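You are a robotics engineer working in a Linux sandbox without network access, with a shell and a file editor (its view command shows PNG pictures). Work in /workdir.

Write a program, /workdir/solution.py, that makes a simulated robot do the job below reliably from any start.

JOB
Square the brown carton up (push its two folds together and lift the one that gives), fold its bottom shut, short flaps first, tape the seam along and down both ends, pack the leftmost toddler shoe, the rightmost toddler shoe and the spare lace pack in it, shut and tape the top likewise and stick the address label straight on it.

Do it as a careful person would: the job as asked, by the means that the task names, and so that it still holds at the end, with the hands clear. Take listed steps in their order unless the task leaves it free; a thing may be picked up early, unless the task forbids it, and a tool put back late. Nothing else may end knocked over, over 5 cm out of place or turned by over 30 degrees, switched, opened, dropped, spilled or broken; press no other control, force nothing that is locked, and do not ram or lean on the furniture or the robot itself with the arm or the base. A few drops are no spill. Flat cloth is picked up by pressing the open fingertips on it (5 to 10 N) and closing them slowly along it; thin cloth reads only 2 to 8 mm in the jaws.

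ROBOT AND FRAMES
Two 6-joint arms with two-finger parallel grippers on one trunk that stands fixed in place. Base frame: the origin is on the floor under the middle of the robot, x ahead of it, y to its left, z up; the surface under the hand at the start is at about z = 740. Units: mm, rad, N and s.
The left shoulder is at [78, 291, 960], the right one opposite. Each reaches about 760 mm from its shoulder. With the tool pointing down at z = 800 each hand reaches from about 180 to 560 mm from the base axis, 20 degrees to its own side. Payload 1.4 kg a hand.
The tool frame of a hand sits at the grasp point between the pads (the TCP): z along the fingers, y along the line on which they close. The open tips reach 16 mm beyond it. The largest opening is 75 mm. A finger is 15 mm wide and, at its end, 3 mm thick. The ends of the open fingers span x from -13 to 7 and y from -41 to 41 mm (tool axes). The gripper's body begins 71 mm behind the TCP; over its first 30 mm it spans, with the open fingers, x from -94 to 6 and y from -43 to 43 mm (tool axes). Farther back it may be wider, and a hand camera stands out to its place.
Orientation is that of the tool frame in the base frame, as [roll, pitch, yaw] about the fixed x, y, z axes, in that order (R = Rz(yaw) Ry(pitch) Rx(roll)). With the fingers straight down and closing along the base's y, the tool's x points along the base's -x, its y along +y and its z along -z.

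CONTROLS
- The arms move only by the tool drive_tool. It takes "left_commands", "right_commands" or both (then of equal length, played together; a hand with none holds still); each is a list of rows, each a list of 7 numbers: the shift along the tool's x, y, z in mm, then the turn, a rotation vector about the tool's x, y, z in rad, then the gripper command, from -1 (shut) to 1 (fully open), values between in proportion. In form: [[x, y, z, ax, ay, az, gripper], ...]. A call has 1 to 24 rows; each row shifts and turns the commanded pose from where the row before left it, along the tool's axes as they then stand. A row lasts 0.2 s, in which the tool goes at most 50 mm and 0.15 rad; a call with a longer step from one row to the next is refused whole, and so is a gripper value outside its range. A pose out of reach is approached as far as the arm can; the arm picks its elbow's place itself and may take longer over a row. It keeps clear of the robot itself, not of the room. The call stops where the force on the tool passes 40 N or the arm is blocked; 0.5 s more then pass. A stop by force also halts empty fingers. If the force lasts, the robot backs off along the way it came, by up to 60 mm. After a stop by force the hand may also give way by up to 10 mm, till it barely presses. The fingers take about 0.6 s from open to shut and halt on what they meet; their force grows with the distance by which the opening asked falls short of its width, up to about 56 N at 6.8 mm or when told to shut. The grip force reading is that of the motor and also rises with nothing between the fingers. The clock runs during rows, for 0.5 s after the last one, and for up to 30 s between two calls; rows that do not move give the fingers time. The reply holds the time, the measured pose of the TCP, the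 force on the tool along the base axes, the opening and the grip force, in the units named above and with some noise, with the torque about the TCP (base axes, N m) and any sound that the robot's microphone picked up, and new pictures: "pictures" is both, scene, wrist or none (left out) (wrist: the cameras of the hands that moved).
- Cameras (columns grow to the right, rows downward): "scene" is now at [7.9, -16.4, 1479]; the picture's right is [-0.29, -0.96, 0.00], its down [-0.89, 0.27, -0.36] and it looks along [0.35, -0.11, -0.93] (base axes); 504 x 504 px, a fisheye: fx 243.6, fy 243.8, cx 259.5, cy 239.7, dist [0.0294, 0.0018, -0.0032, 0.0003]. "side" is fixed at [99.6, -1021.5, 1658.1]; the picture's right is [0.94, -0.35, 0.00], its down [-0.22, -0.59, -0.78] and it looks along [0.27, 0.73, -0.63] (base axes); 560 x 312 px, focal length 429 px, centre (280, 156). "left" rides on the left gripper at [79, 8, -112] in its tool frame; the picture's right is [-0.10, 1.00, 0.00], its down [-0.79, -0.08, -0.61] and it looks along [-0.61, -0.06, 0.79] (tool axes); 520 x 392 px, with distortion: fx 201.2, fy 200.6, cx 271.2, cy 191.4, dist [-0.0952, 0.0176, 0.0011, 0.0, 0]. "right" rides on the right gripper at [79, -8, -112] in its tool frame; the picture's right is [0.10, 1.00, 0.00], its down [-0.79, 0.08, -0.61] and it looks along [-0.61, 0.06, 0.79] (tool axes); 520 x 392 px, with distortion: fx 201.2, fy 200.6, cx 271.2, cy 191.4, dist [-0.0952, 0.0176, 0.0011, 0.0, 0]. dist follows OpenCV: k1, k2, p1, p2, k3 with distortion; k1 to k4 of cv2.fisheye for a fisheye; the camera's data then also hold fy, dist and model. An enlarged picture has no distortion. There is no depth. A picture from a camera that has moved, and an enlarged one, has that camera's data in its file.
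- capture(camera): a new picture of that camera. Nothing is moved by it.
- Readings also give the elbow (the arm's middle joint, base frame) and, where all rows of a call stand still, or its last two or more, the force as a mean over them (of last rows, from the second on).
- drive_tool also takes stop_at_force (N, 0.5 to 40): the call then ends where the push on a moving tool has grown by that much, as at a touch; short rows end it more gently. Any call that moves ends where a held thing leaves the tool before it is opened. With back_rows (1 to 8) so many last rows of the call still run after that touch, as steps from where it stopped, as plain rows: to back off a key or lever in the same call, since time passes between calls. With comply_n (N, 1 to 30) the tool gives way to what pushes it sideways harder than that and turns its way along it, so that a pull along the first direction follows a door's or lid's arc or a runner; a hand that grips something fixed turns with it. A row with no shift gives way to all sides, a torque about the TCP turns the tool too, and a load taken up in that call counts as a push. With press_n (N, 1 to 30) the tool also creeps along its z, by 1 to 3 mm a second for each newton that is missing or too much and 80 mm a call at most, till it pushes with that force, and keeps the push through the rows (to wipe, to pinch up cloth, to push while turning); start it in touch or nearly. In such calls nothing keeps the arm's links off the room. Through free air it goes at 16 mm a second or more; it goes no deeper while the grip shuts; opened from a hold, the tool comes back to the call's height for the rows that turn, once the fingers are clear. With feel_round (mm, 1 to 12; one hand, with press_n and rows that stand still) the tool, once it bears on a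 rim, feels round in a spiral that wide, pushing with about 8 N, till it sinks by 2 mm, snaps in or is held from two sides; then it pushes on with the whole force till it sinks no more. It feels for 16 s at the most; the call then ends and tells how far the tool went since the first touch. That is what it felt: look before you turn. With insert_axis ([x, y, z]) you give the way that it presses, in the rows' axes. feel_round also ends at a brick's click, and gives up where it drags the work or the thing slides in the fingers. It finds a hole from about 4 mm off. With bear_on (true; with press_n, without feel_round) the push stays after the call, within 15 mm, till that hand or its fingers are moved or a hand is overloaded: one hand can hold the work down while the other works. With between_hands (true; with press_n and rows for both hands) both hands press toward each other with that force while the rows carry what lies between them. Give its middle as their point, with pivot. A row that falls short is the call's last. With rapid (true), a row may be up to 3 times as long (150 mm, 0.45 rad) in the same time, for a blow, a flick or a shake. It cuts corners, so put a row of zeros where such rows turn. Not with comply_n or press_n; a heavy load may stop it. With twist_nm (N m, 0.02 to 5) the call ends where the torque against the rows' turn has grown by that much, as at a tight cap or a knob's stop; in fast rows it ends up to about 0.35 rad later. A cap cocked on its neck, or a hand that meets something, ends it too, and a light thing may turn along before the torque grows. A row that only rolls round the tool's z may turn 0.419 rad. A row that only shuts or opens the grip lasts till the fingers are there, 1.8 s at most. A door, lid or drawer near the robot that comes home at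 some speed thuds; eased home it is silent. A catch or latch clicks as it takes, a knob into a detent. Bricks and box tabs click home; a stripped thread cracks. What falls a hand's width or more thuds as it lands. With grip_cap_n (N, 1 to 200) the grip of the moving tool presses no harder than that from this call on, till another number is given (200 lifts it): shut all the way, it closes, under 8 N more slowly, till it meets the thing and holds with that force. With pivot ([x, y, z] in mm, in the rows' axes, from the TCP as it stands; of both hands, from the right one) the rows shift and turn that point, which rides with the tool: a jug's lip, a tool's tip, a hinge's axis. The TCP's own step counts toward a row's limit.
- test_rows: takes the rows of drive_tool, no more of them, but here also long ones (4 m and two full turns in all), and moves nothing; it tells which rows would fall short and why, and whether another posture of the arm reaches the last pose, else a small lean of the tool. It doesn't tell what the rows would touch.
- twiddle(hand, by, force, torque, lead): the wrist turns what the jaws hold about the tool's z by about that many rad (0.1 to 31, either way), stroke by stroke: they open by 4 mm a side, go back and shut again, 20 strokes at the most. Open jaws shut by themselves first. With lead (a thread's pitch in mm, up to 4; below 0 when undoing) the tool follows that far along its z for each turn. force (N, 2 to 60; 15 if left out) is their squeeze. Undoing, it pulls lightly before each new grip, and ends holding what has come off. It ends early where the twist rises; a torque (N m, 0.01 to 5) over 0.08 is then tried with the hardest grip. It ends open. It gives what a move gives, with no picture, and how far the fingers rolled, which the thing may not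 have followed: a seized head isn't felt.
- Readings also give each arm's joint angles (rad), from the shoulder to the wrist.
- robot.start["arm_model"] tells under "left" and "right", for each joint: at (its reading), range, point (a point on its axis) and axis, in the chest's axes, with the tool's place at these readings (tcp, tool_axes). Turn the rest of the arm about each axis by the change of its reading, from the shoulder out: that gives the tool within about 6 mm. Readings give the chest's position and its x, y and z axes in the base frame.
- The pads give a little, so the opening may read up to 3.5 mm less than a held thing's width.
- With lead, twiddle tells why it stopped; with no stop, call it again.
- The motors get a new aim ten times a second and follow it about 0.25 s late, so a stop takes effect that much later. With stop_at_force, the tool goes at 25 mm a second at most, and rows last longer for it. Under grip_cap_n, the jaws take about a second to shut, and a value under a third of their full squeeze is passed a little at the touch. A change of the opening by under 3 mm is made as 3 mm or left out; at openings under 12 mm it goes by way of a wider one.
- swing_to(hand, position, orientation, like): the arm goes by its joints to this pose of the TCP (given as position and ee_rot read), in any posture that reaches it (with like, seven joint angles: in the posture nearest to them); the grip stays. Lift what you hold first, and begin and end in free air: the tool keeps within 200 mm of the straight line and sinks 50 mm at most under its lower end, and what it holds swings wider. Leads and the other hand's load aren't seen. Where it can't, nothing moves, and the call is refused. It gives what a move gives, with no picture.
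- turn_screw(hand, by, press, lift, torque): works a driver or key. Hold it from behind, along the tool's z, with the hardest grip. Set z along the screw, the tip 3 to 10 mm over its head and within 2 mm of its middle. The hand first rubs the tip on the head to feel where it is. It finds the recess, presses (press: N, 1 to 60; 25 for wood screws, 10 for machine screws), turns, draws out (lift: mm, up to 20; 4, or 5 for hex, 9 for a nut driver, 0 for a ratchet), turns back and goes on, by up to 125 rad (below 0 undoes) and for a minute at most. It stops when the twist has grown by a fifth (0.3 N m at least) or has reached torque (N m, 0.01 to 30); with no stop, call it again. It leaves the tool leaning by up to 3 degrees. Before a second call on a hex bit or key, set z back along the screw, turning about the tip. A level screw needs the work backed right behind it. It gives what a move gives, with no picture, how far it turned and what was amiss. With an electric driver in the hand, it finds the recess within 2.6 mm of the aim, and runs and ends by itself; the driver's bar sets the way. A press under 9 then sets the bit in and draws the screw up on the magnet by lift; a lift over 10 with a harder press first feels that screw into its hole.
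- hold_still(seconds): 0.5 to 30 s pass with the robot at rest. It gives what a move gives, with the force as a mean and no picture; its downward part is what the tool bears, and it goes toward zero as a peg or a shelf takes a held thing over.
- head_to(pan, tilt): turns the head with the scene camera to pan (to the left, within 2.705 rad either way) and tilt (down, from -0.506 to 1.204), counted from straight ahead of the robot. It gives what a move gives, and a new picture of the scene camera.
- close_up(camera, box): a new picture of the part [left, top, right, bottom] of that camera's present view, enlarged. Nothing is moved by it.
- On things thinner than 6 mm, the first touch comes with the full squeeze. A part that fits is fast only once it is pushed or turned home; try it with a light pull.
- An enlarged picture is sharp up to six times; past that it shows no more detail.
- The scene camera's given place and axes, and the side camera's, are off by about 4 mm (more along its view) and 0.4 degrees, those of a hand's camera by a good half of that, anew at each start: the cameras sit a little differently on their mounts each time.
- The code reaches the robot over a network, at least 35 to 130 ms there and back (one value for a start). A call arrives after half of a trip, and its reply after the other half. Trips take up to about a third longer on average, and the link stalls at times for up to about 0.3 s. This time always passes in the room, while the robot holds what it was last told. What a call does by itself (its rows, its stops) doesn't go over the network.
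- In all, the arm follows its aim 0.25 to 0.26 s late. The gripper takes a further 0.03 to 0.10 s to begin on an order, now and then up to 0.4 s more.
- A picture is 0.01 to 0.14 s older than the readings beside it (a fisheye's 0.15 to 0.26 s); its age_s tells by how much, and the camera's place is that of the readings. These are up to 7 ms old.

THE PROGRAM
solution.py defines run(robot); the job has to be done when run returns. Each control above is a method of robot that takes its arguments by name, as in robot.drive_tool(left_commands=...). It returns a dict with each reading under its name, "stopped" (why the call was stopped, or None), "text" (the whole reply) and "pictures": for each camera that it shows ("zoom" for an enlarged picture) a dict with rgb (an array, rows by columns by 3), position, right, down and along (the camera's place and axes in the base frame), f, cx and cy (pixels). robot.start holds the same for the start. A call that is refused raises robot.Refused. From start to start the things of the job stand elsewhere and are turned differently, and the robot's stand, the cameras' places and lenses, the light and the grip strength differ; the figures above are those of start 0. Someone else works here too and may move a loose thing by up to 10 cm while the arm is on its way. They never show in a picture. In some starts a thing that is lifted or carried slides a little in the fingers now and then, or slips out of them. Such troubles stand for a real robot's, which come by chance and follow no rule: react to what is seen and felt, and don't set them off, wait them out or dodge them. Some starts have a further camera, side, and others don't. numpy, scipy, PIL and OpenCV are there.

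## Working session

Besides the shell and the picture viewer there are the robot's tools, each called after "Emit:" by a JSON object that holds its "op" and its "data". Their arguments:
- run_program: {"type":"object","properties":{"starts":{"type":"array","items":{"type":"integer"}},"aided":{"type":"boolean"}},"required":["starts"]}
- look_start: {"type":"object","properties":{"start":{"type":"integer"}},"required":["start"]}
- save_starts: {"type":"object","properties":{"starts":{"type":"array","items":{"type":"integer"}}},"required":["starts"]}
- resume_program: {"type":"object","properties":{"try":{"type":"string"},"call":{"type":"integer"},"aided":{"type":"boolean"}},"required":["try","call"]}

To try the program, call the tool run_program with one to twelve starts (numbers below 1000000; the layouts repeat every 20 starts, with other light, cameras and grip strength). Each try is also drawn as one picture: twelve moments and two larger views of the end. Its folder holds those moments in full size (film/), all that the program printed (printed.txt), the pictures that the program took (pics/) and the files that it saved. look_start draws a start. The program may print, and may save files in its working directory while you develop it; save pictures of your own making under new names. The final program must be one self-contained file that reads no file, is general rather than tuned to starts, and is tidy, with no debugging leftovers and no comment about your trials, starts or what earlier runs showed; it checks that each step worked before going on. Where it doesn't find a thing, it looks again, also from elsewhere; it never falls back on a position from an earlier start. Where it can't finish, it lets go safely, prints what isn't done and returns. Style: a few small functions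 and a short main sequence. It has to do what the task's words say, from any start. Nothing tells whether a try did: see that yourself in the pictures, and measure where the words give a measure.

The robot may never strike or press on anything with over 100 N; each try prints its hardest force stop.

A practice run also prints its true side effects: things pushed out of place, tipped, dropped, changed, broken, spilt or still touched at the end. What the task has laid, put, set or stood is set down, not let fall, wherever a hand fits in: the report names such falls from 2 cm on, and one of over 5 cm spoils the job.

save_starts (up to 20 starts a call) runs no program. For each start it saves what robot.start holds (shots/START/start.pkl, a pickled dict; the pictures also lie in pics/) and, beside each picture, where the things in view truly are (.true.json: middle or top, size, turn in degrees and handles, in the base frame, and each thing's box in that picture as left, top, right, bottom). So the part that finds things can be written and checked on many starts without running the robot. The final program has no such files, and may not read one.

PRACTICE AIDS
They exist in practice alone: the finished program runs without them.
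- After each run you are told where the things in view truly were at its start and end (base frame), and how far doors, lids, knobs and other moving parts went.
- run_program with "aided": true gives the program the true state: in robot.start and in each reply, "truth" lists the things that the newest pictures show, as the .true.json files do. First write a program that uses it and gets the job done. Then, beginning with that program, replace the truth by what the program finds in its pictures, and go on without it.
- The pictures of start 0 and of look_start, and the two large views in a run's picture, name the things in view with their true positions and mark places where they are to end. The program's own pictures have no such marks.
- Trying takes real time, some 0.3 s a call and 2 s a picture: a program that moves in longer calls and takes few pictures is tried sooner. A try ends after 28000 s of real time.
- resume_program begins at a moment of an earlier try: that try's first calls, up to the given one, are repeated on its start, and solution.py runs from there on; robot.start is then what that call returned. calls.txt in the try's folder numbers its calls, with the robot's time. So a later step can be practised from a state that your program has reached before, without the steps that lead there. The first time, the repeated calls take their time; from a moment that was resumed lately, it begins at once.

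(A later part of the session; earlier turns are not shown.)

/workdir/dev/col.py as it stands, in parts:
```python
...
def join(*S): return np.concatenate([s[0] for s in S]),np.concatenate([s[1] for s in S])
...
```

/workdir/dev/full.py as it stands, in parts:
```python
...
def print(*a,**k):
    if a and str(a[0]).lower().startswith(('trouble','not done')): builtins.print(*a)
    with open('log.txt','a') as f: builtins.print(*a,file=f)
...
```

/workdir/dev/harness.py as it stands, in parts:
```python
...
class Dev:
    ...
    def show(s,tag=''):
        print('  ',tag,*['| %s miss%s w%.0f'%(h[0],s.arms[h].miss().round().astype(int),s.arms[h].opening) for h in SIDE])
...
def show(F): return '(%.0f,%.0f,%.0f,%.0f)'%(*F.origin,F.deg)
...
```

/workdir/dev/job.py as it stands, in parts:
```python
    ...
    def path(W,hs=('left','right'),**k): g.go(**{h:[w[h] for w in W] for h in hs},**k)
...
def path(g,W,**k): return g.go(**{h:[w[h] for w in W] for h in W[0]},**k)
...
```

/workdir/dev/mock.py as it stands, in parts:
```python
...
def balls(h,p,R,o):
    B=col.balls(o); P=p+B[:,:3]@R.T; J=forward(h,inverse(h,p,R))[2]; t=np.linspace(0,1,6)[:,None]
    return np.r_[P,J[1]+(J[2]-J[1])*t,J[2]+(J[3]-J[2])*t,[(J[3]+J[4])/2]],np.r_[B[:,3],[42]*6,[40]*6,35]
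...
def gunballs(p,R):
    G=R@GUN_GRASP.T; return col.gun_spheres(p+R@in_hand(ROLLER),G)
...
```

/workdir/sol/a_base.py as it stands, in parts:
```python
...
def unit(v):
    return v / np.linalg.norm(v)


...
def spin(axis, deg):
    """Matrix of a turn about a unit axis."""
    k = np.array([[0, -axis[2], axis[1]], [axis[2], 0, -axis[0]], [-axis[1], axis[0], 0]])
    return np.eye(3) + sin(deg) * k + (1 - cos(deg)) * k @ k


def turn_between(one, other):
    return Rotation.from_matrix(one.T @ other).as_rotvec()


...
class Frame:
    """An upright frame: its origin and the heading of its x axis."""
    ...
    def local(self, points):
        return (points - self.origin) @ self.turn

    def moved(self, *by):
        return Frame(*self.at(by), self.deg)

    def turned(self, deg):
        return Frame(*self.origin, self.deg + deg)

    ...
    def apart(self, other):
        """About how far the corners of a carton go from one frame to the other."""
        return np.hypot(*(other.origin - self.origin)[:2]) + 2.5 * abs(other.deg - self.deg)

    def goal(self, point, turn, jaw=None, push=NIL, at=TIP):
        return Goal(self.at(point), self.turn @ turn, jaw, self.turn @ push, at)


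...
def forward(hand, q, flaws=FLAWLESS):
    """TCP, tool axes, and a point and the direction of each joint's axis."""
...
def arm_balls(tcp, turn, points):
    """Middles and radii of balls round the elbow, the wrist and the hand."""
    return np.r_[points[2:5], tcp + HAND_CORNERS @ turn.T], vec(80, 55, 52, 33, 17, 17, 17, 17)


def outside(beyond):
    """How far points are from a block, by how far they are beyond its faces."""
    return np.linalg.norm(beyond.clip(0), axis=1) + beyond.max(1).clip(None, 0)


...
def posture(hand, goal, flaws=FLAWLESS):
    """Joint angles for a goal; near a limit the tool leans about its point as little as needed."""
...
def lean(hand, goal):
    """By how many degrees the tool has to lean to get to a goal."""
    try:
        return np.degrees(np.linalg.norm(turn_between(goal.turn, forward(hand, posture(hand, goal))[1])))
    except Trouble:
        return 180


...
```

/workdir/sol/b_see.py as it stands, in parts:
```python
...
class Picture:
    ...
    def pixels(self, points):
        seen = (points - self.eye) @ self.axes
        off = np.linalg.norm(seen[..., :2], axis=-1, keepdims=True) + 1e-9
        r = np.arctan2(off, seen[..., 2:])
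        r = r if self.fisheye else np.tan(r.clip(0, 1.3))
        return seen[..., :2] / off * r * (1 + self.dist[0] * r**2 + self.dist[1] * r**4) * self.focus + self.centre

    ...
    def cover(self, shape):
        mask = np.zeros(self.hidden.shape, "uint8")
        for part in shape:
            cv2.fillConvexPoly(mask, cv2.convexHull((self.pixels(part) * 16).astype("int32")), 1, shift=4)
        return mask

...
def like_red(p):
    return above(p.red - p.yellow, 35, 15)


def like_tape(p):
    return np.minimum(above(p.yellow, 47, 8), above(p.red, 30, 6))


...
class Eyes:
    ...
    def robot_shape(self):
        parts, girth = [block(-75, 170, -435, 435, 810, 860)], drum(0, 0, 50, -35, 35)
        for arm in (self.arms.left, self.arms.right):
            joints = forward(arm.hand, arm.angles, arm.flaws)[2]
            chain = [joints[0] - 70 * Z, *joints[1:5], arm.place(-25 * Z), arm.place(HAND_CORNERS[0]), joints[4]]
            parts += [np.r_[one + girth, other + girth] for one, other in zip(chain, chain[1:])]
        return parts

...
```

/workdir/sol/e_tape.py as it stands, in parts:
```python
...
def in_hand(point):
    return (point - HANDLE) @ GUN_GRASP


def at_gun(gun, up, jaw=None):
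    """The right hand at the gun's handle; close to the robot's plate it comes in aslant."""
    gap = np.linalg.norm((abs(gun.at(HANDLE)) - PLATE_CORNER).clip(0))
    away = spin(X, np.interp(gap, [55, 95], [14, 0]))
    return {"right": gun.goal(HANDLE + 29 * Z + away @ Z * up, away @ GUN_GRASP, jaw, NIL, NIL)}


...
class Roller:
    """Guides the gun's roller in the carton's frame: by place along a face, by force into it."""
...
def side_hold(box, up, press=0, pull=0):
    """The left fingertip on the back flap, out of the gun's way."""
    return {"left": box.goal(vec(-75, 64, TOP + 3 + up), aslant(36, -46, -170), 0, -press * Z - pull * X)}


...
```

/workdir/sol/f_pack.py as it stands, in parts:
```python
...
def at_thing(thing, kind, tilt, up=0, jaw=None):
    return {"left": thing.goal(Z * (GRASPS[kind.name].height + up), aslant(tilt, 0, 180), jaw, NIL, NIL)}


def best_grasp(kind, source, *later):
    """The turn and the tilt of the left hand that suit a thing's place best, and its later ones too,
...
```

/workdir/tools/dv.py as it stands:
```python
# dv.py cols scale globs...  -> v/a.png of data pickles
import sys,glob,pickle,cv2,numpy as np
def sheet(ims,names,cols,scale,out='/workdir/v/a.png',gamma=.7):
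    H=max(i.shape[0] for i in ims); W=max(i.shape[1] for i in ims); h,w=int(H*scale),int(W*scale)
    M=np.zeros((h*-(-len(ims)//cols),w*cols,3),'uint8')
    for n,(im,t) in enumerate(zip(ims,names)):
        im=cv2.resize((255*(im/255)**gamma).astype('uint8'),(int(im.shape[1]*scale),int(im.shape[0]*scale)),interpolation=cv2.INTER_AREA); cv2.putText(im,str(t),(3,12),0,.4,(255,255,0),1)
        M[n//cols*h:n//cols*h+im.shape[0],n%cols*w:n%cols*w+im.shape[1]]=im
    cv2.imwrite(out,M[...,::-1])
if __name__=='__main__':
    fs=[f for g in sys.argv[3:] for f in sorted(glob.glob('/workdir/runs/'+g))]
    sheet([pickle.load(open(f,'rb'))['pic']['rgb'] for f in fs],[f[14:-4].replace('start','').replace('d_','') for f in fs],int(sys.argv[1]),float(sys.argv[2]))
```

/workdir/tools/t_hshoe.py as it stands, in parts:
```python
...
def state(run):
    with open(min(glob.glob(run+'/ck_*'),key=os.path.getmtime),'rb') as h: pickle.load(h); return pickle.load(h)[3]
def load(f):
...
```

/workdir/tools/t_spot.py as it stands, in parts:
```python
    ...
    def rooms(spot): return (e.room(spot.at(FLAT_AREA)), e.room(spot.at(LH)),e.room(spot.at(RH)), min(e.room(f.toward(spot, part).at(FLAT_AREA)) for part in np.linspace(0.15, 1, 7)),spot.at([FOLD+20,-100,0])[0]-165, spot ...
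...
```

View /workdir/v/a.png

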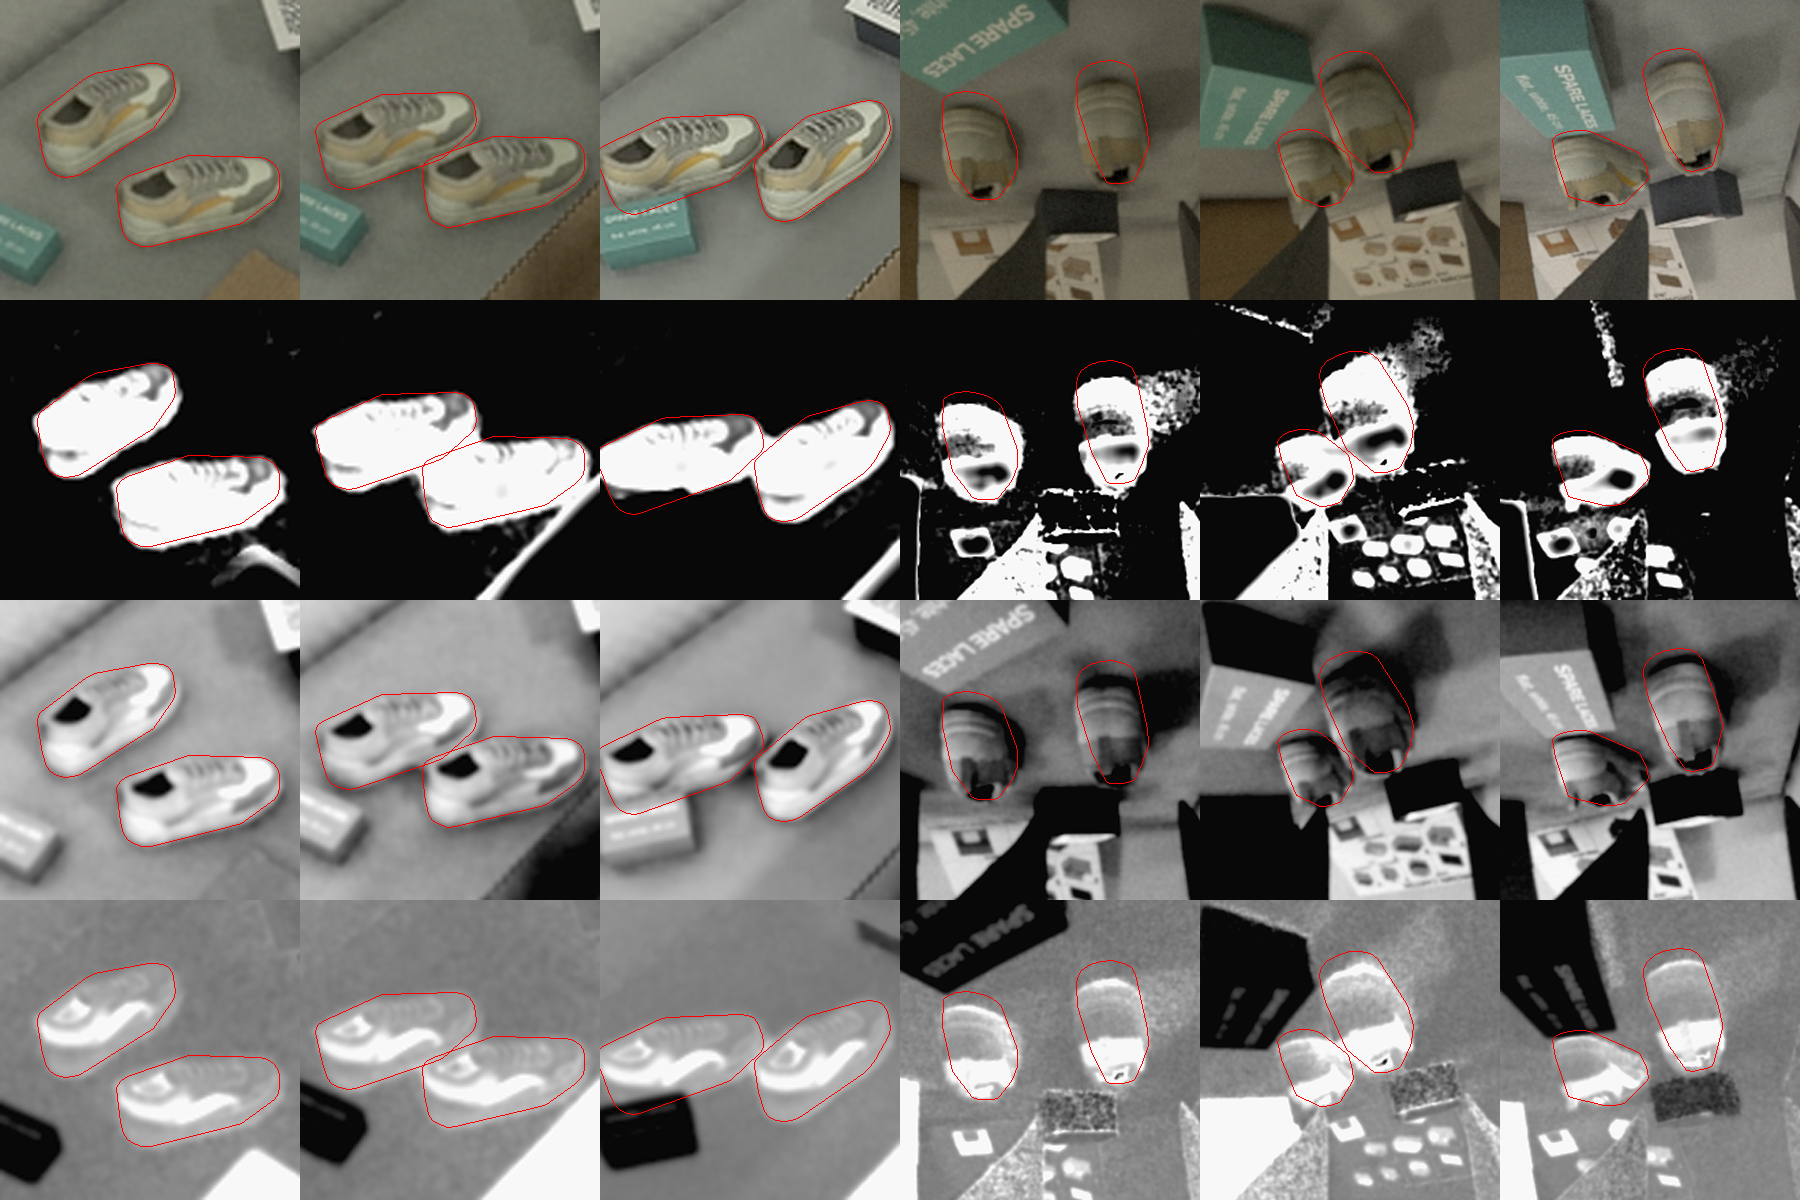

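```bash
cd /workdir && cat > /tmp/x.py <<'E'
import sys; sys.path.insert(0,'/workdir/tools')
from t_hshoe import *
R=pickle.load(open('/workdir/looks/rooms.pkl','rb'))
for f in ('101_start149/d_331_spy.pkl','101_start149/d_421_spy.pkl','101_start149/d_355_shoe.pkl','101_start149/d_348_shoe.pkl'):
    d=pickle.load(open('/workdir/runs/'+f,'rb')); e=state('/workdir/runs/101_start149'); q,fl=d['ride']['left'][:2]; tcp,turn,P,_=forward('left',q,fl); B,r=arm_balls(tcp,turn,P)
    print(show(e['corner']),R[9],tcp.round(),q.round(2)); print(B[:4].round(), (e['corner'].local(B)[:,1]+r).round())
E
python3 /tmp/x.py; grep -v drive_tool runs/101_start152/calls.txt | grep -v -E 'close_up|capture'; sed -n 52,70p runs/101_start152/log.txt | cut -c1-200; grep -v '^#' runs/101_start166/log.txt | grep -B8 -A12 Trouble | cut -c1-200
```

```text
(670,218,740,-58) (np.float64(659.4092567141939), np.float64(214.09905517110394), np.float64(740.0), -56) [645.  82. 899.] [ 0.2  1.2  0.5  0.8  0.7 -1.1]
[[ 319.  243. 1061.]
 [ 564.  194. 1091.]
 [ 605.  187. 1029.]
 [ 629.  219.  901.]] [-204.  -47.  -19.   -1. -126.  -57.  -89.  -20.]
(670,218,740,-58) (np.float64(659.4092567141939), np.float64(214.09905517110394), np.float64(740.0), -56) [560. -69. 847.] [0.8 1.3 0.5 1.  2.3 1.6]
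[[ 254.  105. 1038.]
 [ 435.  -70. 1051.]
 [ 457.  -88.  983.]
 [ 461. -162.  872.]] [-332. -297. -291. -346. -228. -247. -284. -303.]
(670,218,740,-58) (np.float64(659.4092567141939), np.float64(214.09905517110394), np.float64(740.0), -56) [642.  80. 852.] [ 0.2  1.3  0.5  0.9  0.7 -1.2]
[[ 327.  238. 1035.]
 [ 573.  186. 1052.]
 [ 609.  180.  987.]
 [ 630.  218.  860.]] [-200.  -44.  -20.   -1. -128.  -60.  -90.  -22.]
(670,218,740,-58) (np.float64(659.4092567141939), np.float64(214.09905517110394), np.float64(740.0), -56) [641.  81. 853.] [ 0.2  1.3  0.4  0.9  0.7 -1.2]
[[ 328.  239. 1031.]
 [ 574.  187. 1053.]
 [ 609.  182.  988.]
 [ 628.  218.  861.]] [-199.  -43.  -19.   -2. -127.  -59.  -91.  -22.]
1 1.4 s head_to
2 2.6 s head_to
210 386.7 s swing_to
216 395.3 s swing_to
== 7roll_flap: call 180 t337
   box (426,-185,876,-48) th88 lb94 rb92
   box (430,-182,876,-49) th89 bb45 lb94 rb92 q1.00/0.79
    > (434,-184,881,-48) th89 bb45 fb82 lb95 rb92
# roll [-0.1 -2.2 -5.4] 2.9
== 8roll_flap: call 194 t368
   box (432,-183,876,-48) th88 fb46 rb92
   ! 197 right hand out of reach, approached as far as the arm can: row 6 (row 6: the arm would meet the robot's body; short by 7.0 mm and 0.0 rad)
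   ! 198 right hand out of reach, approached as far as the arm can: row 1 (row 1: the arm would meet the robot's body; short by 5.0 mm and 0.017 rad)
   r tape gun err [ 5. -8.  1.] 
   ! 201 right hand out of reach, approached as far as the arm can: row 1 (row 1: the arm would meet the robot's body; short by 9.0 mm and 0.017 rad)
   ! 202 right hand out of reach, approached as far as the arm can: row 1 (row 1: the arm would meet the robot's body; short by 4.0 mm and 0.0 rad)
Trouble: the right hand missed the tape gun
    > (432,-182,876,-48) th87 fb46 lb94 rb92
   ! 215 right hand out of reach, approached as far as the arm can: row 7 (row 7: joint 4 at its end (1 is at the shoulder); short by 12.0 mm and 0.14 rad)
   r tape gun err [ 5. -9.  1.] 
   box (432,-183,876,-48) th88 fb46 lb94 rb92
   near [-1. -2. -1.] 0.89
   box (432,-182,876,-48) th88 bb90 fb90 lb94 rb92
   r tape gun err [26. 22. -3.] 
   corner 488.0 274.0 740.0 -42
== 0look_round: call 12 t9
   left -1.0 1.0 -0.5 0.1 -3.4 2.4 -5.5 2.6 5.0 1.5 -1.3 0.96
== 1calibrate: call 29 t34
   right -0.2 0.4 0.4 -5.3 0.9 -0.7 -27.6 2.1 4.1 0.1 -1.2 0.93
== 2calibrate: call 47 t64
   ! 66 stopped in row 5 (left hand): the force on the tool passed its limit at 40 N (the readings are from after the stop); the commanded pose is now the mea
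Trouble: stopped in row 5 (left hand): the force on the tool passed its limit at 40 N (the readings are from after the stop); the commanded pose is now the measured one
   span 16.5 -22.51725685147386
   box (321,-196,828,-91) th87 
== 3square_up: call 97 t184
   box (404,-201,876,-51) th74 
== 4stand_up: call 109 t212
   box (395,-223,877,-42) th82 bb-9
   box (410,-217,876,-49) th88 bb-9 lb22 q1.00/0.79
    > (410,-222,878,-47) th86 bb-9 lb163
== 5fold_left_flap: call 150 t279
   box (405,-216,876,-48) th88 bb-9 lb106
    > (404,-215,877,-47) th88 bb-9 lb94 rb100
    > (407,-221,877,-45) th88 bb-9 lb159 rb160
```

```bash
cd /workdir && grep -v '^#' runs/101_start142/log.txt | sed -n '/== 8roll/,/== 10turn/p;/== 18roll/,$p' | cut -c1-170; sed -n 1,25p dev/col.py; sed -n 60,70p runs/101_start166/calls.txt | tr '\n' ';'
```

```text
== 8roll_flap: call 200 t397
   box (382,-257,876,-58) th88 bb44 fb46 lb97 rb92
   r tape gun err [-5.  3. -0.] 
   box? (385,-259,876,-58) [93. 87. 47. 51.] 
   near [ 1. -1.  6.] 0.87
   box (382,-257,876,-58) th88 bb90 fb90 lb97 rb92
   roller off -24 err 1 m0.72
   ! 281 heard: snap
   box (381,-258,876,-58) th88 bb90 fb90 lb97 rb92
   tape 1.0
== 9tape: call 296 t563
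    > c [ 384. -256.  877.] phi -0 b -0
    > c [ 364. -240.  917.] phi 78 b -7
    > c [ 392. -275.  864.] phi 90 b -0
   box (394,-277,864,30) th88 bb90 fb90 lb95 rb91 ERR [-0.  2.] -90
   tape 0.0
== 10turn_on_end: call 312 t594
== 18roll_flap: call 486 t918
   box (372,-266,792,-69) th90 bt27 fb90 ft45 lb90 lt86 rt95
   box (373,-264,794,-70) th90 bb90 bt44 fb90 ft45 lb90 lt87 rt95
   box (368,-256,794,-59) th90 bb90 bt43 fb90 ft45 lb90 lt87 rt95
   box (390,-239,794,-55) th90 bb90 bt43 fb90 ft45 lb90 lt87 rt95
   r tape gun err [-4.  2. -1.] 
   box (389,-238,792,-55) th90 bb90 bt35 fb90 ft45 lb90 lt86 rt94
   near [6. 1. 2.] 0.87
   box (388,-239,792,-55) th90 bb90 bt90 fb90 ft90 lb90 lt90 rt94
   roller off -13 err 3 m0.71
   ! 555 heard: snap
   ! 571 heard: snap
   box (388,-239,792,-55) th90 bt90 fb90 ft90 lt90 rt94
   tape ##########..................................############################################
Trouble: the tape doesn't cover the seam
    > (388,-239,792,-55) th90 bt90 fb90 ft90 lt90 rt94
   r tape gun err [-4.  2. -0.] 
   box? (389,-241,794,-54) [91. 87. 94. 95.] 
   near [0. 1. 2.] 0.88
   box (388,-239,792,-55) th90 bb90 bt90 fb90 ft90 lb90 lt90 rt94 q1.00/0.75
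   roller off -29 err 2 m0.65
   ! 656 heard: snap
   ! 673 heard: snap
   ! 675 right hand out of reach, approached as far as the arm can: row 7 (row 7: the arm would meet the robot's body; short by 7.0 mm and 0.0 rad)
   box (388,-239,792,-55) th90 bt90 fb90 ft90 lt90 rt94
   tape ###########.................................############################################
Trouble: the tape doesn't cover the seam
    > (388,-239,792,-55) th90 bt90 fb90 ft90 lt90 rt94
   r tape gun err [-4.  2. -0.] 
   box? (390,-241,794,-54) [89. 89. 96. 96.] 
   near [2. 1. 3.] 0.88
   box (388,-239,792,-55) th90 bb90 bt90 fb90 ft90 lb90 lt90 rt94 q1.00/0.75
   roller off -10 err 3 m0.68
   ! 772 heard: snap, rip, snap, rip, snap, rip
   ! 775 heard: snap
   box (388,-239,792,-55) th90 bt90 fb90 ft90 lt90 rt94
   tape 1.0
== 19tape: call 787 t1445
   Hold(hand='left', skew=-15, camera=90, dip=0, pitch=15)
   label from [-9.  6. 13.] -2.0 0.65
   opening -38.602885682970026 0.3
    label [(19, -41, 127, 4, 53, [876.0, 963.0])]
    label [(12, -42, 67, 4, 1, [845.0, 873.0])]
    label [(8, -43, 54, 4, 1, [845.0, 846.0])]
    label [(8, -43, 53, 4, 0, [845.0, 846.0])]
   box (388,-238,792,-55) th91 bt90 fb90 ft90 lt90 rt94 q1.00/0.67
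== 20stick_label: call 818 t1497
    label [(8, -43, 53, 4, 0, [845.0, 845.0])]
== 21press_label: call 835 t1538
    > (388,-238,792,-55) th91 bt90 fb90 ft90 lt90 rt94
from rig import *
def balls(o=0):
    B=[]
    for z,x,r in((13,-3,3),(5,2,4),(5,-12,4),(-10,0,6),(-10,-25,6),(-30,-3,9),(-30,-25,9),(-30,-43,9),(-55,-7,13),(-55,-35,13),(-55,-62,13)):
        B+=[(x,s*min(o/2+r*.7,43-r),z,r) for s in(1,-1)]
    B+=[(x,y,-86,15) for x in(-9,-32,-56,-79) for y in(-28,0,28)]
    B+=[(x,y,z,6) for x in(0,-44,-88) for y in(-38,38) for z in(-77,-96)]
    B+=[(-44,0,-125,32),(-44,0,-166,38),(79,0,-114,22),(45,0,-120,8),(15,0,-125,8)]
    return np.array(B,float)
def spheres(h,p,R,o=0,arm=True):
    B=balls(o); P=p+B[:,:3]@R.T; r=B[:,3]; q=ik(h,p,R)
    if arm and q is not None:
        J=fk(h,q,True)[2]; t=np.linspace(0,1,6)[:,None]
        P=np.r_[P,J[1]+(J[2]-J[1])*t,J[2]+(J[3]-J[2])*t,[(J[3]+J[4])/2]]; r=np.r_[r,[42]*6,[40]*6,35]
    return P,r
def gap(S,box):
    c,A,half=box; d=np.abs((S[0]-c)@A)-half
    return float((np.linalg.norm(np.maximum(d,0),axis=1)+np.minimum(d.max(1),0)-S[1]).min())
def apart(S,T): return float((np.linalg.norm(S[0][:,None]-T[0],axis=2)-S[1][:,None]-T[1]).min())
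def flapbox(c,a,side,ang):
    "flap on top of a standing carton with wall centre c; side: outward unit vector"
    short=abs(side@a)>.7; H=c+side*(120 if short else 85)+Z*(46.6 if short else 51); k=np.radians(ang)
    d=Z*np.cos(k)-side*np.sin(k); n=side*np.cos(k)+Z*np.sin(k)
    return H+d*43+n*1.75,np.c_[d,n,np.cross(d,n)],V(43,1.75,82 if short else 118)
def wallbox(c,a,side):
60 94.0 s drive_tool;61 96.2 s drive_tool;62 98.0 s drive_tool;63 101.5 s drive_tool;64 101.6 s close_up;65 105.1 s drive_tool;66 107.0 s drive_tool;67 107.8 s drive_tool;68 109.2 s drive_tool;69 110.8 s drive_tool;70 112.4 s drive_tool;
```

```bash
cd /workdir && grep -B42 -A6 '! 555' runs/101_start142/log.txt | cut -c1-70 | tail -32; grep -B5 -A2 '! 656' runs/101_start142/log.txt | cut -c1-70; ls runs/101_start142 | grep -E 'd_(5[0-9]|6|7[89]|83)' | tr '\n' ' '; ls runs/101_start166 | grep -E 'd_0[4-8]' | tr '\n' ' '; python3 tools/dv.py 4 0.8 '101_start142/d_58*box*' '101_start142/d_69*box*' '101_start142/d_835*' '101_start166/d_064*'
```

```text
#   136 0 92 > 133 -1 -1 F -5.4 2.2 -1.9  rip 
#   133 8 92 > 132 0 6 F -6.0 1.6 -1.2  
#   133 20 92 > 132 0 20 F -5.9 2.0 -1.6  rip 
#   133 32 92 > 132 0 32 F -5.9 1.8 -1.5  rip 
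#   133 38 92 > 135 0 39 F -2.3 2.3 -1.9  
#   133 43 92 > 135 0 41 F -2.4 2.0 -1.4  
#   133 48 92 > 135 0 48 F -2.3 2.6 -1.8  
#   133 53 92 > 132 0 53 F -2.1 3.3 -2.3  
#   133 58 92 > 126 0 58 F -1.7 3.2 -2.8  
#   133 63 92 > 124 0 60 F -1.7 2.8 -2.4  
#   133 68 92 > 106 -3 63 F -0.6 1.7 -1.3  
#   112 67 92 > 115 3 75 F 0.2 1.6 -1.9  
#   112 63 92 > 117 1 66 F 0.0 1.7 -2.2  
#   112 63 92 > 114 -1 60 F -0.2 1.7 -6.3  rip 
#   93 60 92 > 94 -1 61 F -0.3 2.9 -7.6  rip 
#   80 65 90 > 79 0 65 F -0.3 3.5 -8.4  rip 
#   60 65 88 > 59 0 64 F -0.3 3.2 -7.8  rip 
#   45 64 82 > 39 -1 65 F 0.2 4.7 -9.3  rip 
#   30 65 77 > 26 0 65 F 0.7 6.1 -9.3  
#   15 65 72 > 10 2 66 F 1.1 5.2 -7.7  
#   0 66 67 > -3 -1 66 F 1.9 7.4 -9.7  
#   -15 66 61 > -19 1 67 F 2.6 8.0 -8.6  
#   -30 67 55 > -36 2 68 F 3.5 8.6 -8.5  
#   -45 68 49 > -48 1 68 F 4.0 8.9 -8.2  
#   -60 68 43 > -65 2 67 F 4.3 8.5 -7.7  
   ! 555 heard: snap
#   -75 67 36 > -78 2 66 F 3.2 6.0 -6.4  snap 
#   -90 66 30 > -90 0 65 F 2.6 4.8 -7.2  rip 
#   -104 65 24 > -106 3 66 F 2.0 3.3 -5.2  
#   -111 66 22 > -113 1 66 F 2.3 3.3 -5.6  
#   -118 66 22 > -122 2 62 F 2.2 2.7 -4.5  
#   -125 62 22 > -132 2 53 F 1.4 1.0 -2.6  
#   0 67 67 > -2 0 67 F 2.2 7.8 -8.7  
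#   -15 67 61 > -17 1 68 F 2.4 7.5 -7.9  
#   -30 68 55 > -34 0 68 F 3.7 9.6 -9.4  
#   -45 68 49 > -51 2 69 F 4.6 10.4 -8.5  
#   -60 69 43 > -66 3 69 F 4.5 8.9 -7.1  
   ! 656 heard: snap
#   -75 69 36 > -76 1 68 F 3.3 6.4 -6.6  snap 
#   -90 68 30 > -90 0 67 F 3.1 6.0 -7.7  rip 
d_502_tapegun.pkl d_507_box.pkl d_510_near.pkl d_517_box.pkl d_522_roller.pkl d_588_box.pkl d_590_spy.pkl d_599_box.pkl d_603_tapegun.pkl d_608_box.pkl d_611_near.pkl d_618_box.pkl d_623_roller.pkl d_691_box.pkl d_693_spy.pkl d_786_box.pkl d_788_box.pkl d_789_label.pkl d_797_left.pkl d_833_spy.pkl d_834_box.pkl d_835_stucklabel.pkl d_836_spy.pkl d_047_flatcarton.pkl d_048_flatcarton.pkl d_056_flatcarton.pkl d_064_flatcarton.pkl d_079_flatcarton.pkl 
```

View /workdir/v/a.png

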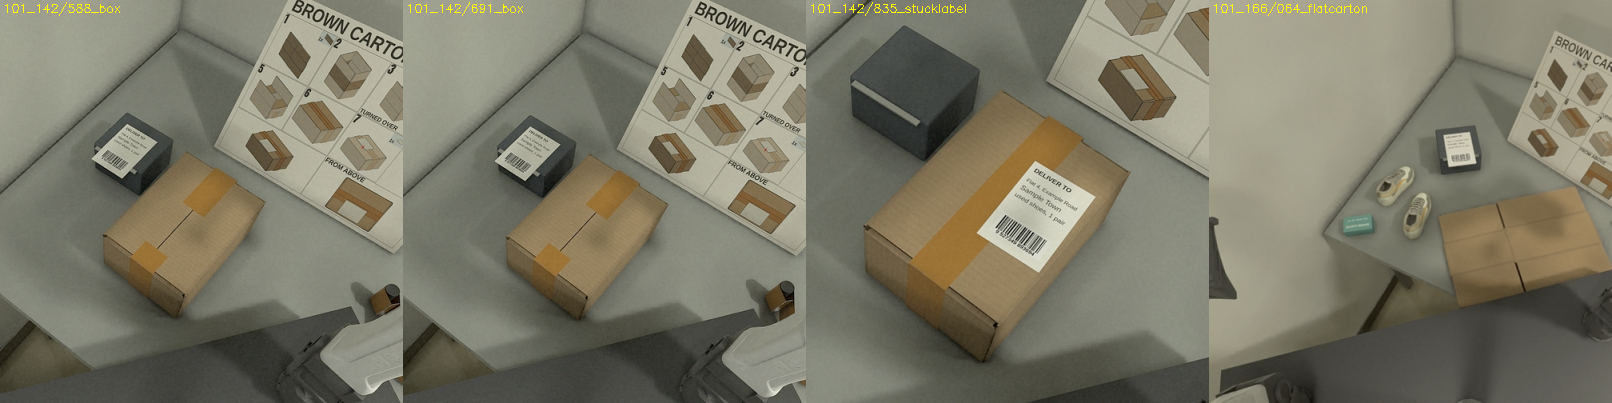

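```bash
cd /workdir && for r in runs/10[01]_* runs/097* runs/096*; do echo -n "${r#runs/}: "; grep -E '^#   (0|-45|-90) .* > ' $r/log.txt | awk '{printf "%s:%s ", $2, $11; if($2==-90) printf "| "}'; grep -A1 'near' $r/log.txt | grep -o 'box ([^)]*)' | tr '\n' ' '; echo; done; cat > /tmp/x.py <<'E'
import sys; sys.path.insert(0,'/workdir/dev')
from mock import *
for st in ((388,-239,-55),(404,-218,-52),(430,-180,-48),(375,-255,-58),(425,-85,-44)):
  for z in (ON_BOTTOM,ON_FLAPS):
    box=Frame(st[0],st[1],z,st[2]); R=Roller(None,box); L=balls('left',*forward('left',posture('left',side_hold(box,0)['left']))[:2],0); o=[]
    for x in (60,30,0,-30,-60,-90):
        g=R.goal(x,65,np.interp(x,[-110,-20,60,100],[22,60,88,92]))['right']; q=posture('right',g); p,T,J,_=forward('right',q); B=balls('right',p,T,22); G=gunballs(p,T)
        D=np.linalg.norm(L[0][:,None]-B[0],axis=2)-L[1][:,None]-B[1]; i,j=np.unravel_index(D.argmin(),D.shape)
        o.append('%d: h%d(%d,%d) g%d m%d l%d'%(x,D.min(),i,j,col.apart(L,G),col.apart(B,col.MAST)-35,lean('right',g)))
    print(st,int(z),' | '.join(o))
E
python3 /tmp/x.py
```

```text
100_start109: 0:1.5 -45:3.6 -90:2.1 | box (414,-206,876,-50) 
100_start113: 0:-0.6 -45:-1.7 -90:-0.7 | 0:-3.2 -45:-4.9 -90:-1.2 | box (427,-90,876,-44) 
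100_start140: 0:-1.8 -45:-4.3 -90:-3.3 | 0:-4.0 -45:-9.0 -90:-4.5 | box (417,-152,876,-46) box (416,-155,792,-47) 
100_start146: 0:0.5 -45:1.8 -90:-0.3 | 0:-2.4 -45:-3.1 -90:-2.7 | box (418,-208,876,-49) box (404,-218,792,-52) 
101_start142: 0:1.5 -45:2.1 -90:2.1 | 0:7.4 -45:8.9 -90:4.8 | 0:7.8 -45:10.4 -90:6.0 | 0:-1.3 -45:-2.2 -90:-0.3 | box (382,-257,876,-58) box (388,-239,792,-55) box (388,-239,792,-55) box (388,-239,792,-55) 
101_start149: 0:1.4 -45:1.4 -90:0.0 | box (420,-212,876,-50) 
101_start150: 0:-0.3 -45:-0.8 -90:0.3 | 0:-1.5 -45:-1.6 -90:-0.7 | box (460,-110,876,-43) box (450,-144,792,-44) 
101_start152: 0:0.5 -45:2.5 -90:-0.5 | box (432,-182,876,-48) 
101_start153: 0:1.1 -45:0.8 -90:-0.2 | box (423,-91,876,-44) 
101_start166: 0:-0.6 -45:0.2 -90:-2.2 | 0:-2.3 -45:-4.4 -90:-0.1 | box (413,-215,876,-50) box (406,-220,792,-52) 
097_start108: 0:0.1 -45:-0.8 -90:-0.3 | 0:-0.9 -45:-2.4 -90:-0.3 | box (396,-235,876,-55) box (380,-242,792,-56) 
097_start109: 
097_start112: 
097_start113: 
096_start23: 
(388, -239, -55) 794 60: h176(42,0) g125 m193 l0 | 30: h147(42,0) g98 m184 l0 | 0: h130(38,0) g73 m214 l0 | -30: h113(35,0) g50 m203 l0 | -60: h108(48,0) g35 m131 l0 | -90: h95(48,0) g34 m65 l0
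(388, -239, -55) 876 60: h176(42,0) g125 m183 l0 | 30: h147(42,0) g98 m183 l0 | 0: h130(38,0) g73 m214 l0 | -30: h113(35,0) g50 m203 l0 | -60: h108(48,0) g35 m131 l0 | -90: h95(48,0) g34 m65 l0
(404, -218, -52) 794 60: h176(42,0) g125 m206 l0 | 30: h147(42,0) g98 m195 l0 | 0: h130(38,0) g73 m216 l0 | -30: h113(35,0) g50 m202 l0 | -60: h108(48,0) g35 m135 l0 | -90: h95(48,0) g34 m69 l0
(404, -218, -52) 876 60: h176(42,0) g125 m196 l0 | 30: h147(42,0) g98 m193 l0 | 0: h130(38,0) g73 m217 l0 | -30: h113(35,0) g50 m202 l0 | -60: h108(48,0) g35 m135 l0 | -90: h95(48,0) g34 m69 l0
(430, -180, -48) 794 60: h176(42,0) g125 m221 l0 | 30: h147(42,0) g98 m208 l0 | 0: h130(38,0) g73 m217 l0 | -30: h113(35,0) g50 m201 l0 | -60: h108(48,0) g35 m142 l0 | -90: h95(48,0) g34 m77 l0
(430, -180, -48) 876 60: h176(42,0) g125 m212 l0 | 30: h147(42,0) g98 m206 l0 | 0: h130(38,0) g73 m218 l0 | -30: h113(35,0) g50 m201 l0 | -60: h108(48,0) g35 m142 l0 | -90: h95(48,0) g34 m77 l0
(375, -255, -58) 794 60: h176(42,0) g125 m181 l0 | 30: h147(42,0) g98 m174 l0 | 0: h130(38,0) g73 m212 l0 | -30: h113(35,0) g50 m202 l0 | -60: h108(48,0) g35 m127 l0 | -90: h95(48,0) g34 m62 l0
(375, -255, -58) 876 60: h180(42,0) g126 m172 l0 | 30: h149(42,0) g99 m173 l0 | 0: h131(38,0) g73 m212 l0 | -30: h113(35,0) g50 m202 l0 | -60: h107(60,0) g35 m127 l0 | -90: h92(59,0) g34 m62 l0
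(425, -85, -44) 794 60: h176(42,0) g125 m220 l0 | 30: h147(42,0) g98 m217 l0 | 0: h130(38,0) g73 m204 l0 | -30: h113(35,0) g50 m162 l0 | -60: h108(48,0) g35 m104 l0 | -90: h95(48,0) g34 m50 l0
(425, -85, -44) 876 60: h176(42,0) g125 m216 l0 | 30: h147(42,0) g98 m217 l0 | 0: h130(38,0) g73 m205 l0 | -30: h113(35,0) g50 m162 l0 | -60: h107(60,1) g35 m104 l0 | -90: h95(48,0) g34 m50 l0
```

```bash
cd /workdir && cat > /tmp/x.py <<'E'
import sys; sys.path.insert(0,'/workdir/tools')
from t_hshoe import *
for f in sorted(glob.glob('/workdir/runs/10*/d_*_roller.pkl')):
    p=load(f); d=p.d; tcp,turn,o=d['arms']['right']; g=[t for t in d['truth'] if t['name']=='red tape gun'][0]; G=turn@GUN_GRASP.T
    c,h=vec(*g['centre']),vec(*g['handles'][0]); u=unit(c-h); ang=np.degrees(np.arcsin(u@G[:,2]))
    class A: pass
    e=Eyes.__new__(Eyes); e.arms=A()
    for hd in SIDE:
        a=Arm.__new__(Arm); a.hand=hd; a.angles,a.flaws=d['ride'][hd][:2]; a.tcp,a.turn=d['arms'][hd][:2]; setattr(e.arms,hd,a)
    p.hidden=(p.cover(e.robot_shape())>0)&(p.warm<12)
    def place(points, along, across, deg): return tcp + (in_hand(points + vec(along, 0, across)) @ spin(Y, deg)) @ turn.T
    slip,m=p.fit(lambda p: np.maximum(like_red(p), like_tape(p)), lambda *e: [place(q, *e) for q in WHOLE_GUN],NIL, vec(6, 6, 3), trust=40)
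    print(f[23:32],'true ang %.1f handle'%ang,((h-tcp-turn@in_hand(vec(-93.3,-17.4,0)))@G).round(),'roller',((d['p']-tcp-turn@in_hand(ROLLER))@G).round(),'| fit',slip.round(1),'off %.0f'%((place(ROLLER,*slip)-place(ROLLER,0,0,0))@G[:,2]),'tilt',g['tilt'],'open',o)
E
python3 /tmp/x.py
```

```text
109/d_216 true ang 4.4 handle [  4.   5. -22.] roller [ 3.  1. -5.] | fit [  1.4 -18.5  -3.4] off -7 tilt 86 open 21.8
113/d_230 true ang 2.8 handle [ -7.  -5. -12.] roller [-6. -2. -1.] | fit [  0.7 -13.9  -2.7] off -5 tilt 87 open 21.8
113/d_534 true ang 2.9 handle [ -3.  -5. -13.] roller [-3.  0. -2.] | fit [  4.  -14.3  -3.4] off -3 tilt 86 open 21.8
140/d_214 true ang 2.6 handle [  4.   1. -24.] roller [  3.   0. -13.] | fit [  6.6 -19.3  -2.9] off -9 tilt 87 open 21.8
140/d_500 true ang 2.8 handle [ -0.  -0. -22.] roller [ -1.   0. -11.] | fit [  1.7 -17.9  -3.3] off -7 tilt 86 open 21.8
146/d_221 true ang 0.2 handle [ 4.  2. -5.] roller [ 3. -1. -4.] | fit [ 5.2 -7.  -0.2] off -6 tilt 90 open 21.8
146/d_514 true ang 0.1 handle [ 5.  2. -3.] roller [ 4. -1. -3.] | fit [ 3.  -4.3 -0.7] off -2 tilt 90 open 21.8
142/d_228 true ang -0.3 handle [  5.  -0. -24.] roller [  5.  -2. -25.] | fit [  6.9 -22.5   0.3] off -24 tilt 90 open 21.8
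142/d_522 true ang 2.3 handle [  1.   1. -25.] roller [  0.  -2. -16.] | fit [  2.1 -21.6  -2.5] off -13 tilt 88 open 21.8
142/d_623 true ang -2.3 handle [  0.   1. -21.] roller [ -0.  -2. -30.] | fit [  2.1 -21.7   2.1] off -29 tilt 93 open 21.8
142/d_725 true ang 2.8 handle [ -0.   1. -24.] roller [ -1.  -2. -13.] | fit [  3.9 -20.4  -2.9] off -10 tilt 88 open 21.8
149/d_217 true ang 3.8 handle [  1.   5. -24.] roller [ 1. -1. -9.] | fit [ -2.2 -19.8  -3.2] off -9 tilt 86 open 21.8
150/d_225 true ang 3.1 handle [  6.  -4. -29.] roller [  6.  -3. -17.] | fit [  5.  -24.4  -3.5] off -12 tilt 87 open 21.8
150/d_516 true ang 3.4 handle [  1.  -5. -26.] roller [  2.  -4. -12.] | fit [  6.4 -22.5  -3.4] off -11 tilt 87 open 21.8
152/d_240 true ang 4.2 handle [  5.   0. -16.] roller [ 4. -4.  0.] | fit [  4.4 -12.9  -3.4] off -1 tilt 87 open 21.9
153/d_248 true ang 3.0 handle [ -3.  -9. -13.] roller [-4. -8. -2.] | fit [  2.4 -17.6  -2.8] off -8 tilt 88 open 21.8
166/d_240 true ang 0.1 handle [ 8.  4. -6.] roller [ 7. -1. -5.] | fit [12.  -3.   0.1] off -3 tilt 90 open 21.8
166/d_521 true ang 0.6 handle [ 8.  4. -4.] roller [ 7. -2. -2.] | fit [ 3.9 -1.8 -0.1] off -2 tilt 89 open 21.8
```

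```bash
cd /workdir && cat > /tmp/x.py <<'E'
import sys; sys.path.insert(0,'/workdir/tools')
from t_hshoe import *
import col
def gaps(tag,h,goal,fl,o):
    q=posture(h,goal,fl); p,R,J,_=forward(h,q); B=col.balls(o); P=p+B[:,:3]@R.T; g=outside(np.c_[P[:,0],abs(P[:,1]),P[:,2]]-PLATE_CORNER)-B[:,3]; i=np.argsort(g)[:2]
    b,r=arm_balls(p,R,J); g2=outside(np.c_[b[:,0],abs(b[:,1]),b[:,2]]-PLATE_CORNER)-r
    print(tag,'lean %.0f'%np.degrees(np.linalg.norm(turn_between(goal.turn,forward(h,q,fl)[1]))),[(B[k].astype(int).tolist(),P[k].astype(int).tolist(),round(g[k])) for k in i],'mine',g2.argmin(),g2.min().round())
for run in sorted(glob.glob('/workdir/runs/10*')):
    e=state(run); WALLS[:]=[e['corner']]
    f=[f for f in sorted(glob.glob(run+'/d_*tapegun.pkl')) if int(f[-15:-12])>50][0]; d=pickle.load(open(f,'rb')); F=Frame(*d['F'])
    if run[-3:] in('152','149','142'):
        for up in(70,40,0): gaps(run[-3:]+' gun %d'%up,'right',at_gun(F if up<70 else e['places'][GUN.name][0],up)['right'],d['ride']['right'][1],60)
d=pickle.load(open(glob.glob('/workdir/runs/101_start153/d_38*lacepack.pkl')[0],'rb')); F=Frame(*d['F']); e=state('/workdir/runs/101_start153'); WALLS[:]=[e['corner']]; box=Frame(375,-35,794,-49)
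turn,tilt,_=best_grasp(PACK,e['places'][PACK.name][0],box.moved(72,0,FLOOR+42),box.moved(72,0,FLOOR+150)); print(turn,tilt,show(F),d['ride']['left'][1].round(1))
gaps('153','left',at_thing(F.turned(turn),PACK,tilt)['left'],d['ride']['left'][1],75); gaps('153 hover','left',at_thing(e['places'][PACK.name][0].turned(turn).moved(-tilt,0,0),PACK,tilt,72)['left'],d['ride']['left'][1],75)
E
python3 /tmp/x.py;  python3 tools/dv.py 4 0.8 '101_start153/d_38*lacepack*' '101_start152/d_199*' '101_start152/d_240*' '101_start142/d_522*'
```

```text
142 gun 70 lean 0 [([79, 0, -114, 22], [44, -656, 969], 230), ([-3, -34, -30, 9], [-41, -677, 885], 240)] mine 3 219.0
142 gun 40 lean 0 [([79, 0, -114, 22], [47, -624, 938], 188), ([0, -38, -77, 6], [-39, -639, 901], 207)] mine 3 177.0
142 gun 0 lean 0 [([79, 0, -114, 22], [45, -626, 897], 178), ([0, -38, -77, 6], [-41, -640, 861], 205)] mine 3 167.0
149 gun 70 lean 0 [([-3, -34, -30, 9], [197, -511, 877], 80), ([-25, -34, -30, 9], [176, -517, 876], 81)] mine 6 94.0
149 gun 40 lean 0 [([-3, -34, -30, 9], [194, -514, 847], 81), ([-7, -30, -55, 13], [191, -520, 872], 82)] mine 6 79.0
149 gun 0 lean 0 [([0, -38, -77, 6], [192, -511, 854], 80), ([-3, -34, -30, 9], [193, -515, 807], 81)] mine 6 69.0
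152 gun 70 lean 0 [([-25, -34, -10, 6], [159, -432, 862], -2), ([-12, -32, 5, 4], [172, -427, 848], 3)] mine 4 63.0
152 gun 40 lean 0 [([-25, -34, -10, 6], [164, -453, 830], 17), ([-25, -34, -30, 9], [164, -457, 850], 19)] mine 6 44.0
152 gun 0 lean 0 [([-25, -34, -10, 6], [162, -448, 791], 12), ([-12, -32, 5, 4], [175, -443, 776], 13)] mine 6 17.0
180.0 25.0 (214,242,743,61) [ -0.7   1.7   0.2   0.9   0.6  -2.1   6.2 -13.2  13.1   1.5  -1. ]
153 lean 0 [([-62, -30, -55, 13], [170, 233, 831], -7), ([-79, -28, -86, 15], [171, 231, 867], -5)] mine 4 -5.0
153 hover lean 8 [([-43, -34, -30, 9], [190, 265, 868], 18), ([-25, -37, -10, 6], [191, 275, 843], 21)] mine 6 48.0
```

View /workdir/v/a.png

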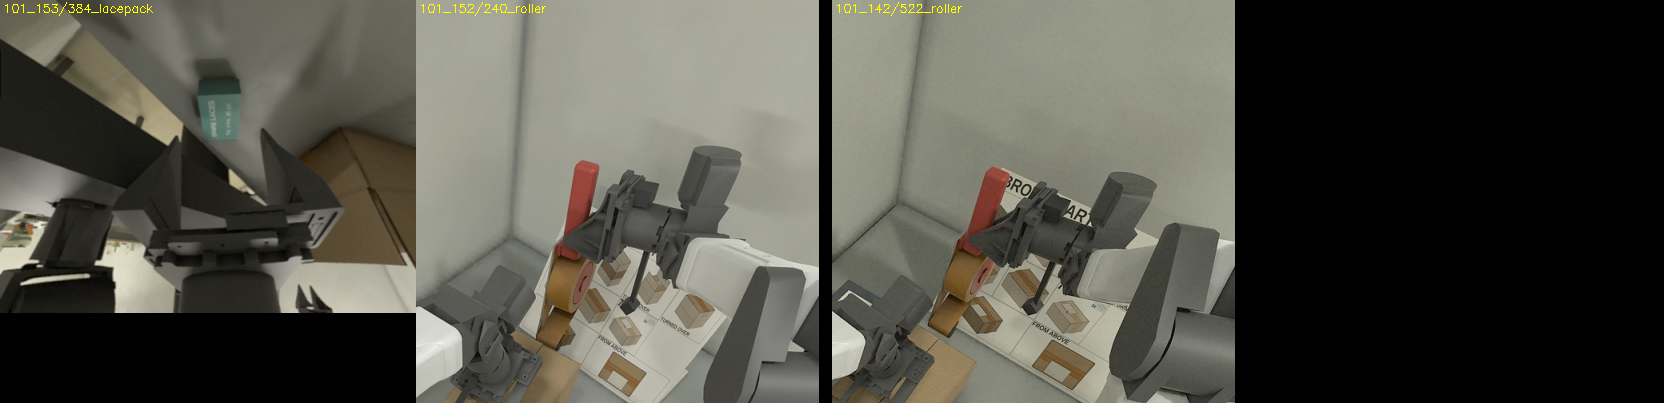

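```bash
cd /workdir && cat > /tmp/x.py <<'E'
import sys; sys.path.insert(0,'/workdir/tools')
from t_hshoe import *
O=[]
for f in ('101_start166/d_521_roller.pkl','101_start166/d_240_roller.pkl'):
    p=load('/workdir/runs/'+f); im=cv2.resize(p.d['pic']['rgb'],None,fx=1.7,fy=1.7)
    for h in SIDE:
        tcp,turn,P,A=forward(h,*p.d['ride'][h][:2]); B,r=arm_balls(tcp,turn,P); B=np.r_[B,[P[4]+SIDE[h]*A[4]*70]]; r=np.r_[r,42]
        for b,k in zip(B,r):
            c=p.pixels(b)*1.7; cv2.circle(im,tuple(c.astype(int).tolist()),int(np.linalg.norm(p.pixels(b+k*p.axes[:,0])*1.7-c)),(255,0,0) if k!=42 else (0,255,0))
    O.append(im)
Image.fromarray(np.hstack(O)).save('/workdir/v/a.png')
E
python3 /tmp/x.py
```

```text
(no output)
```

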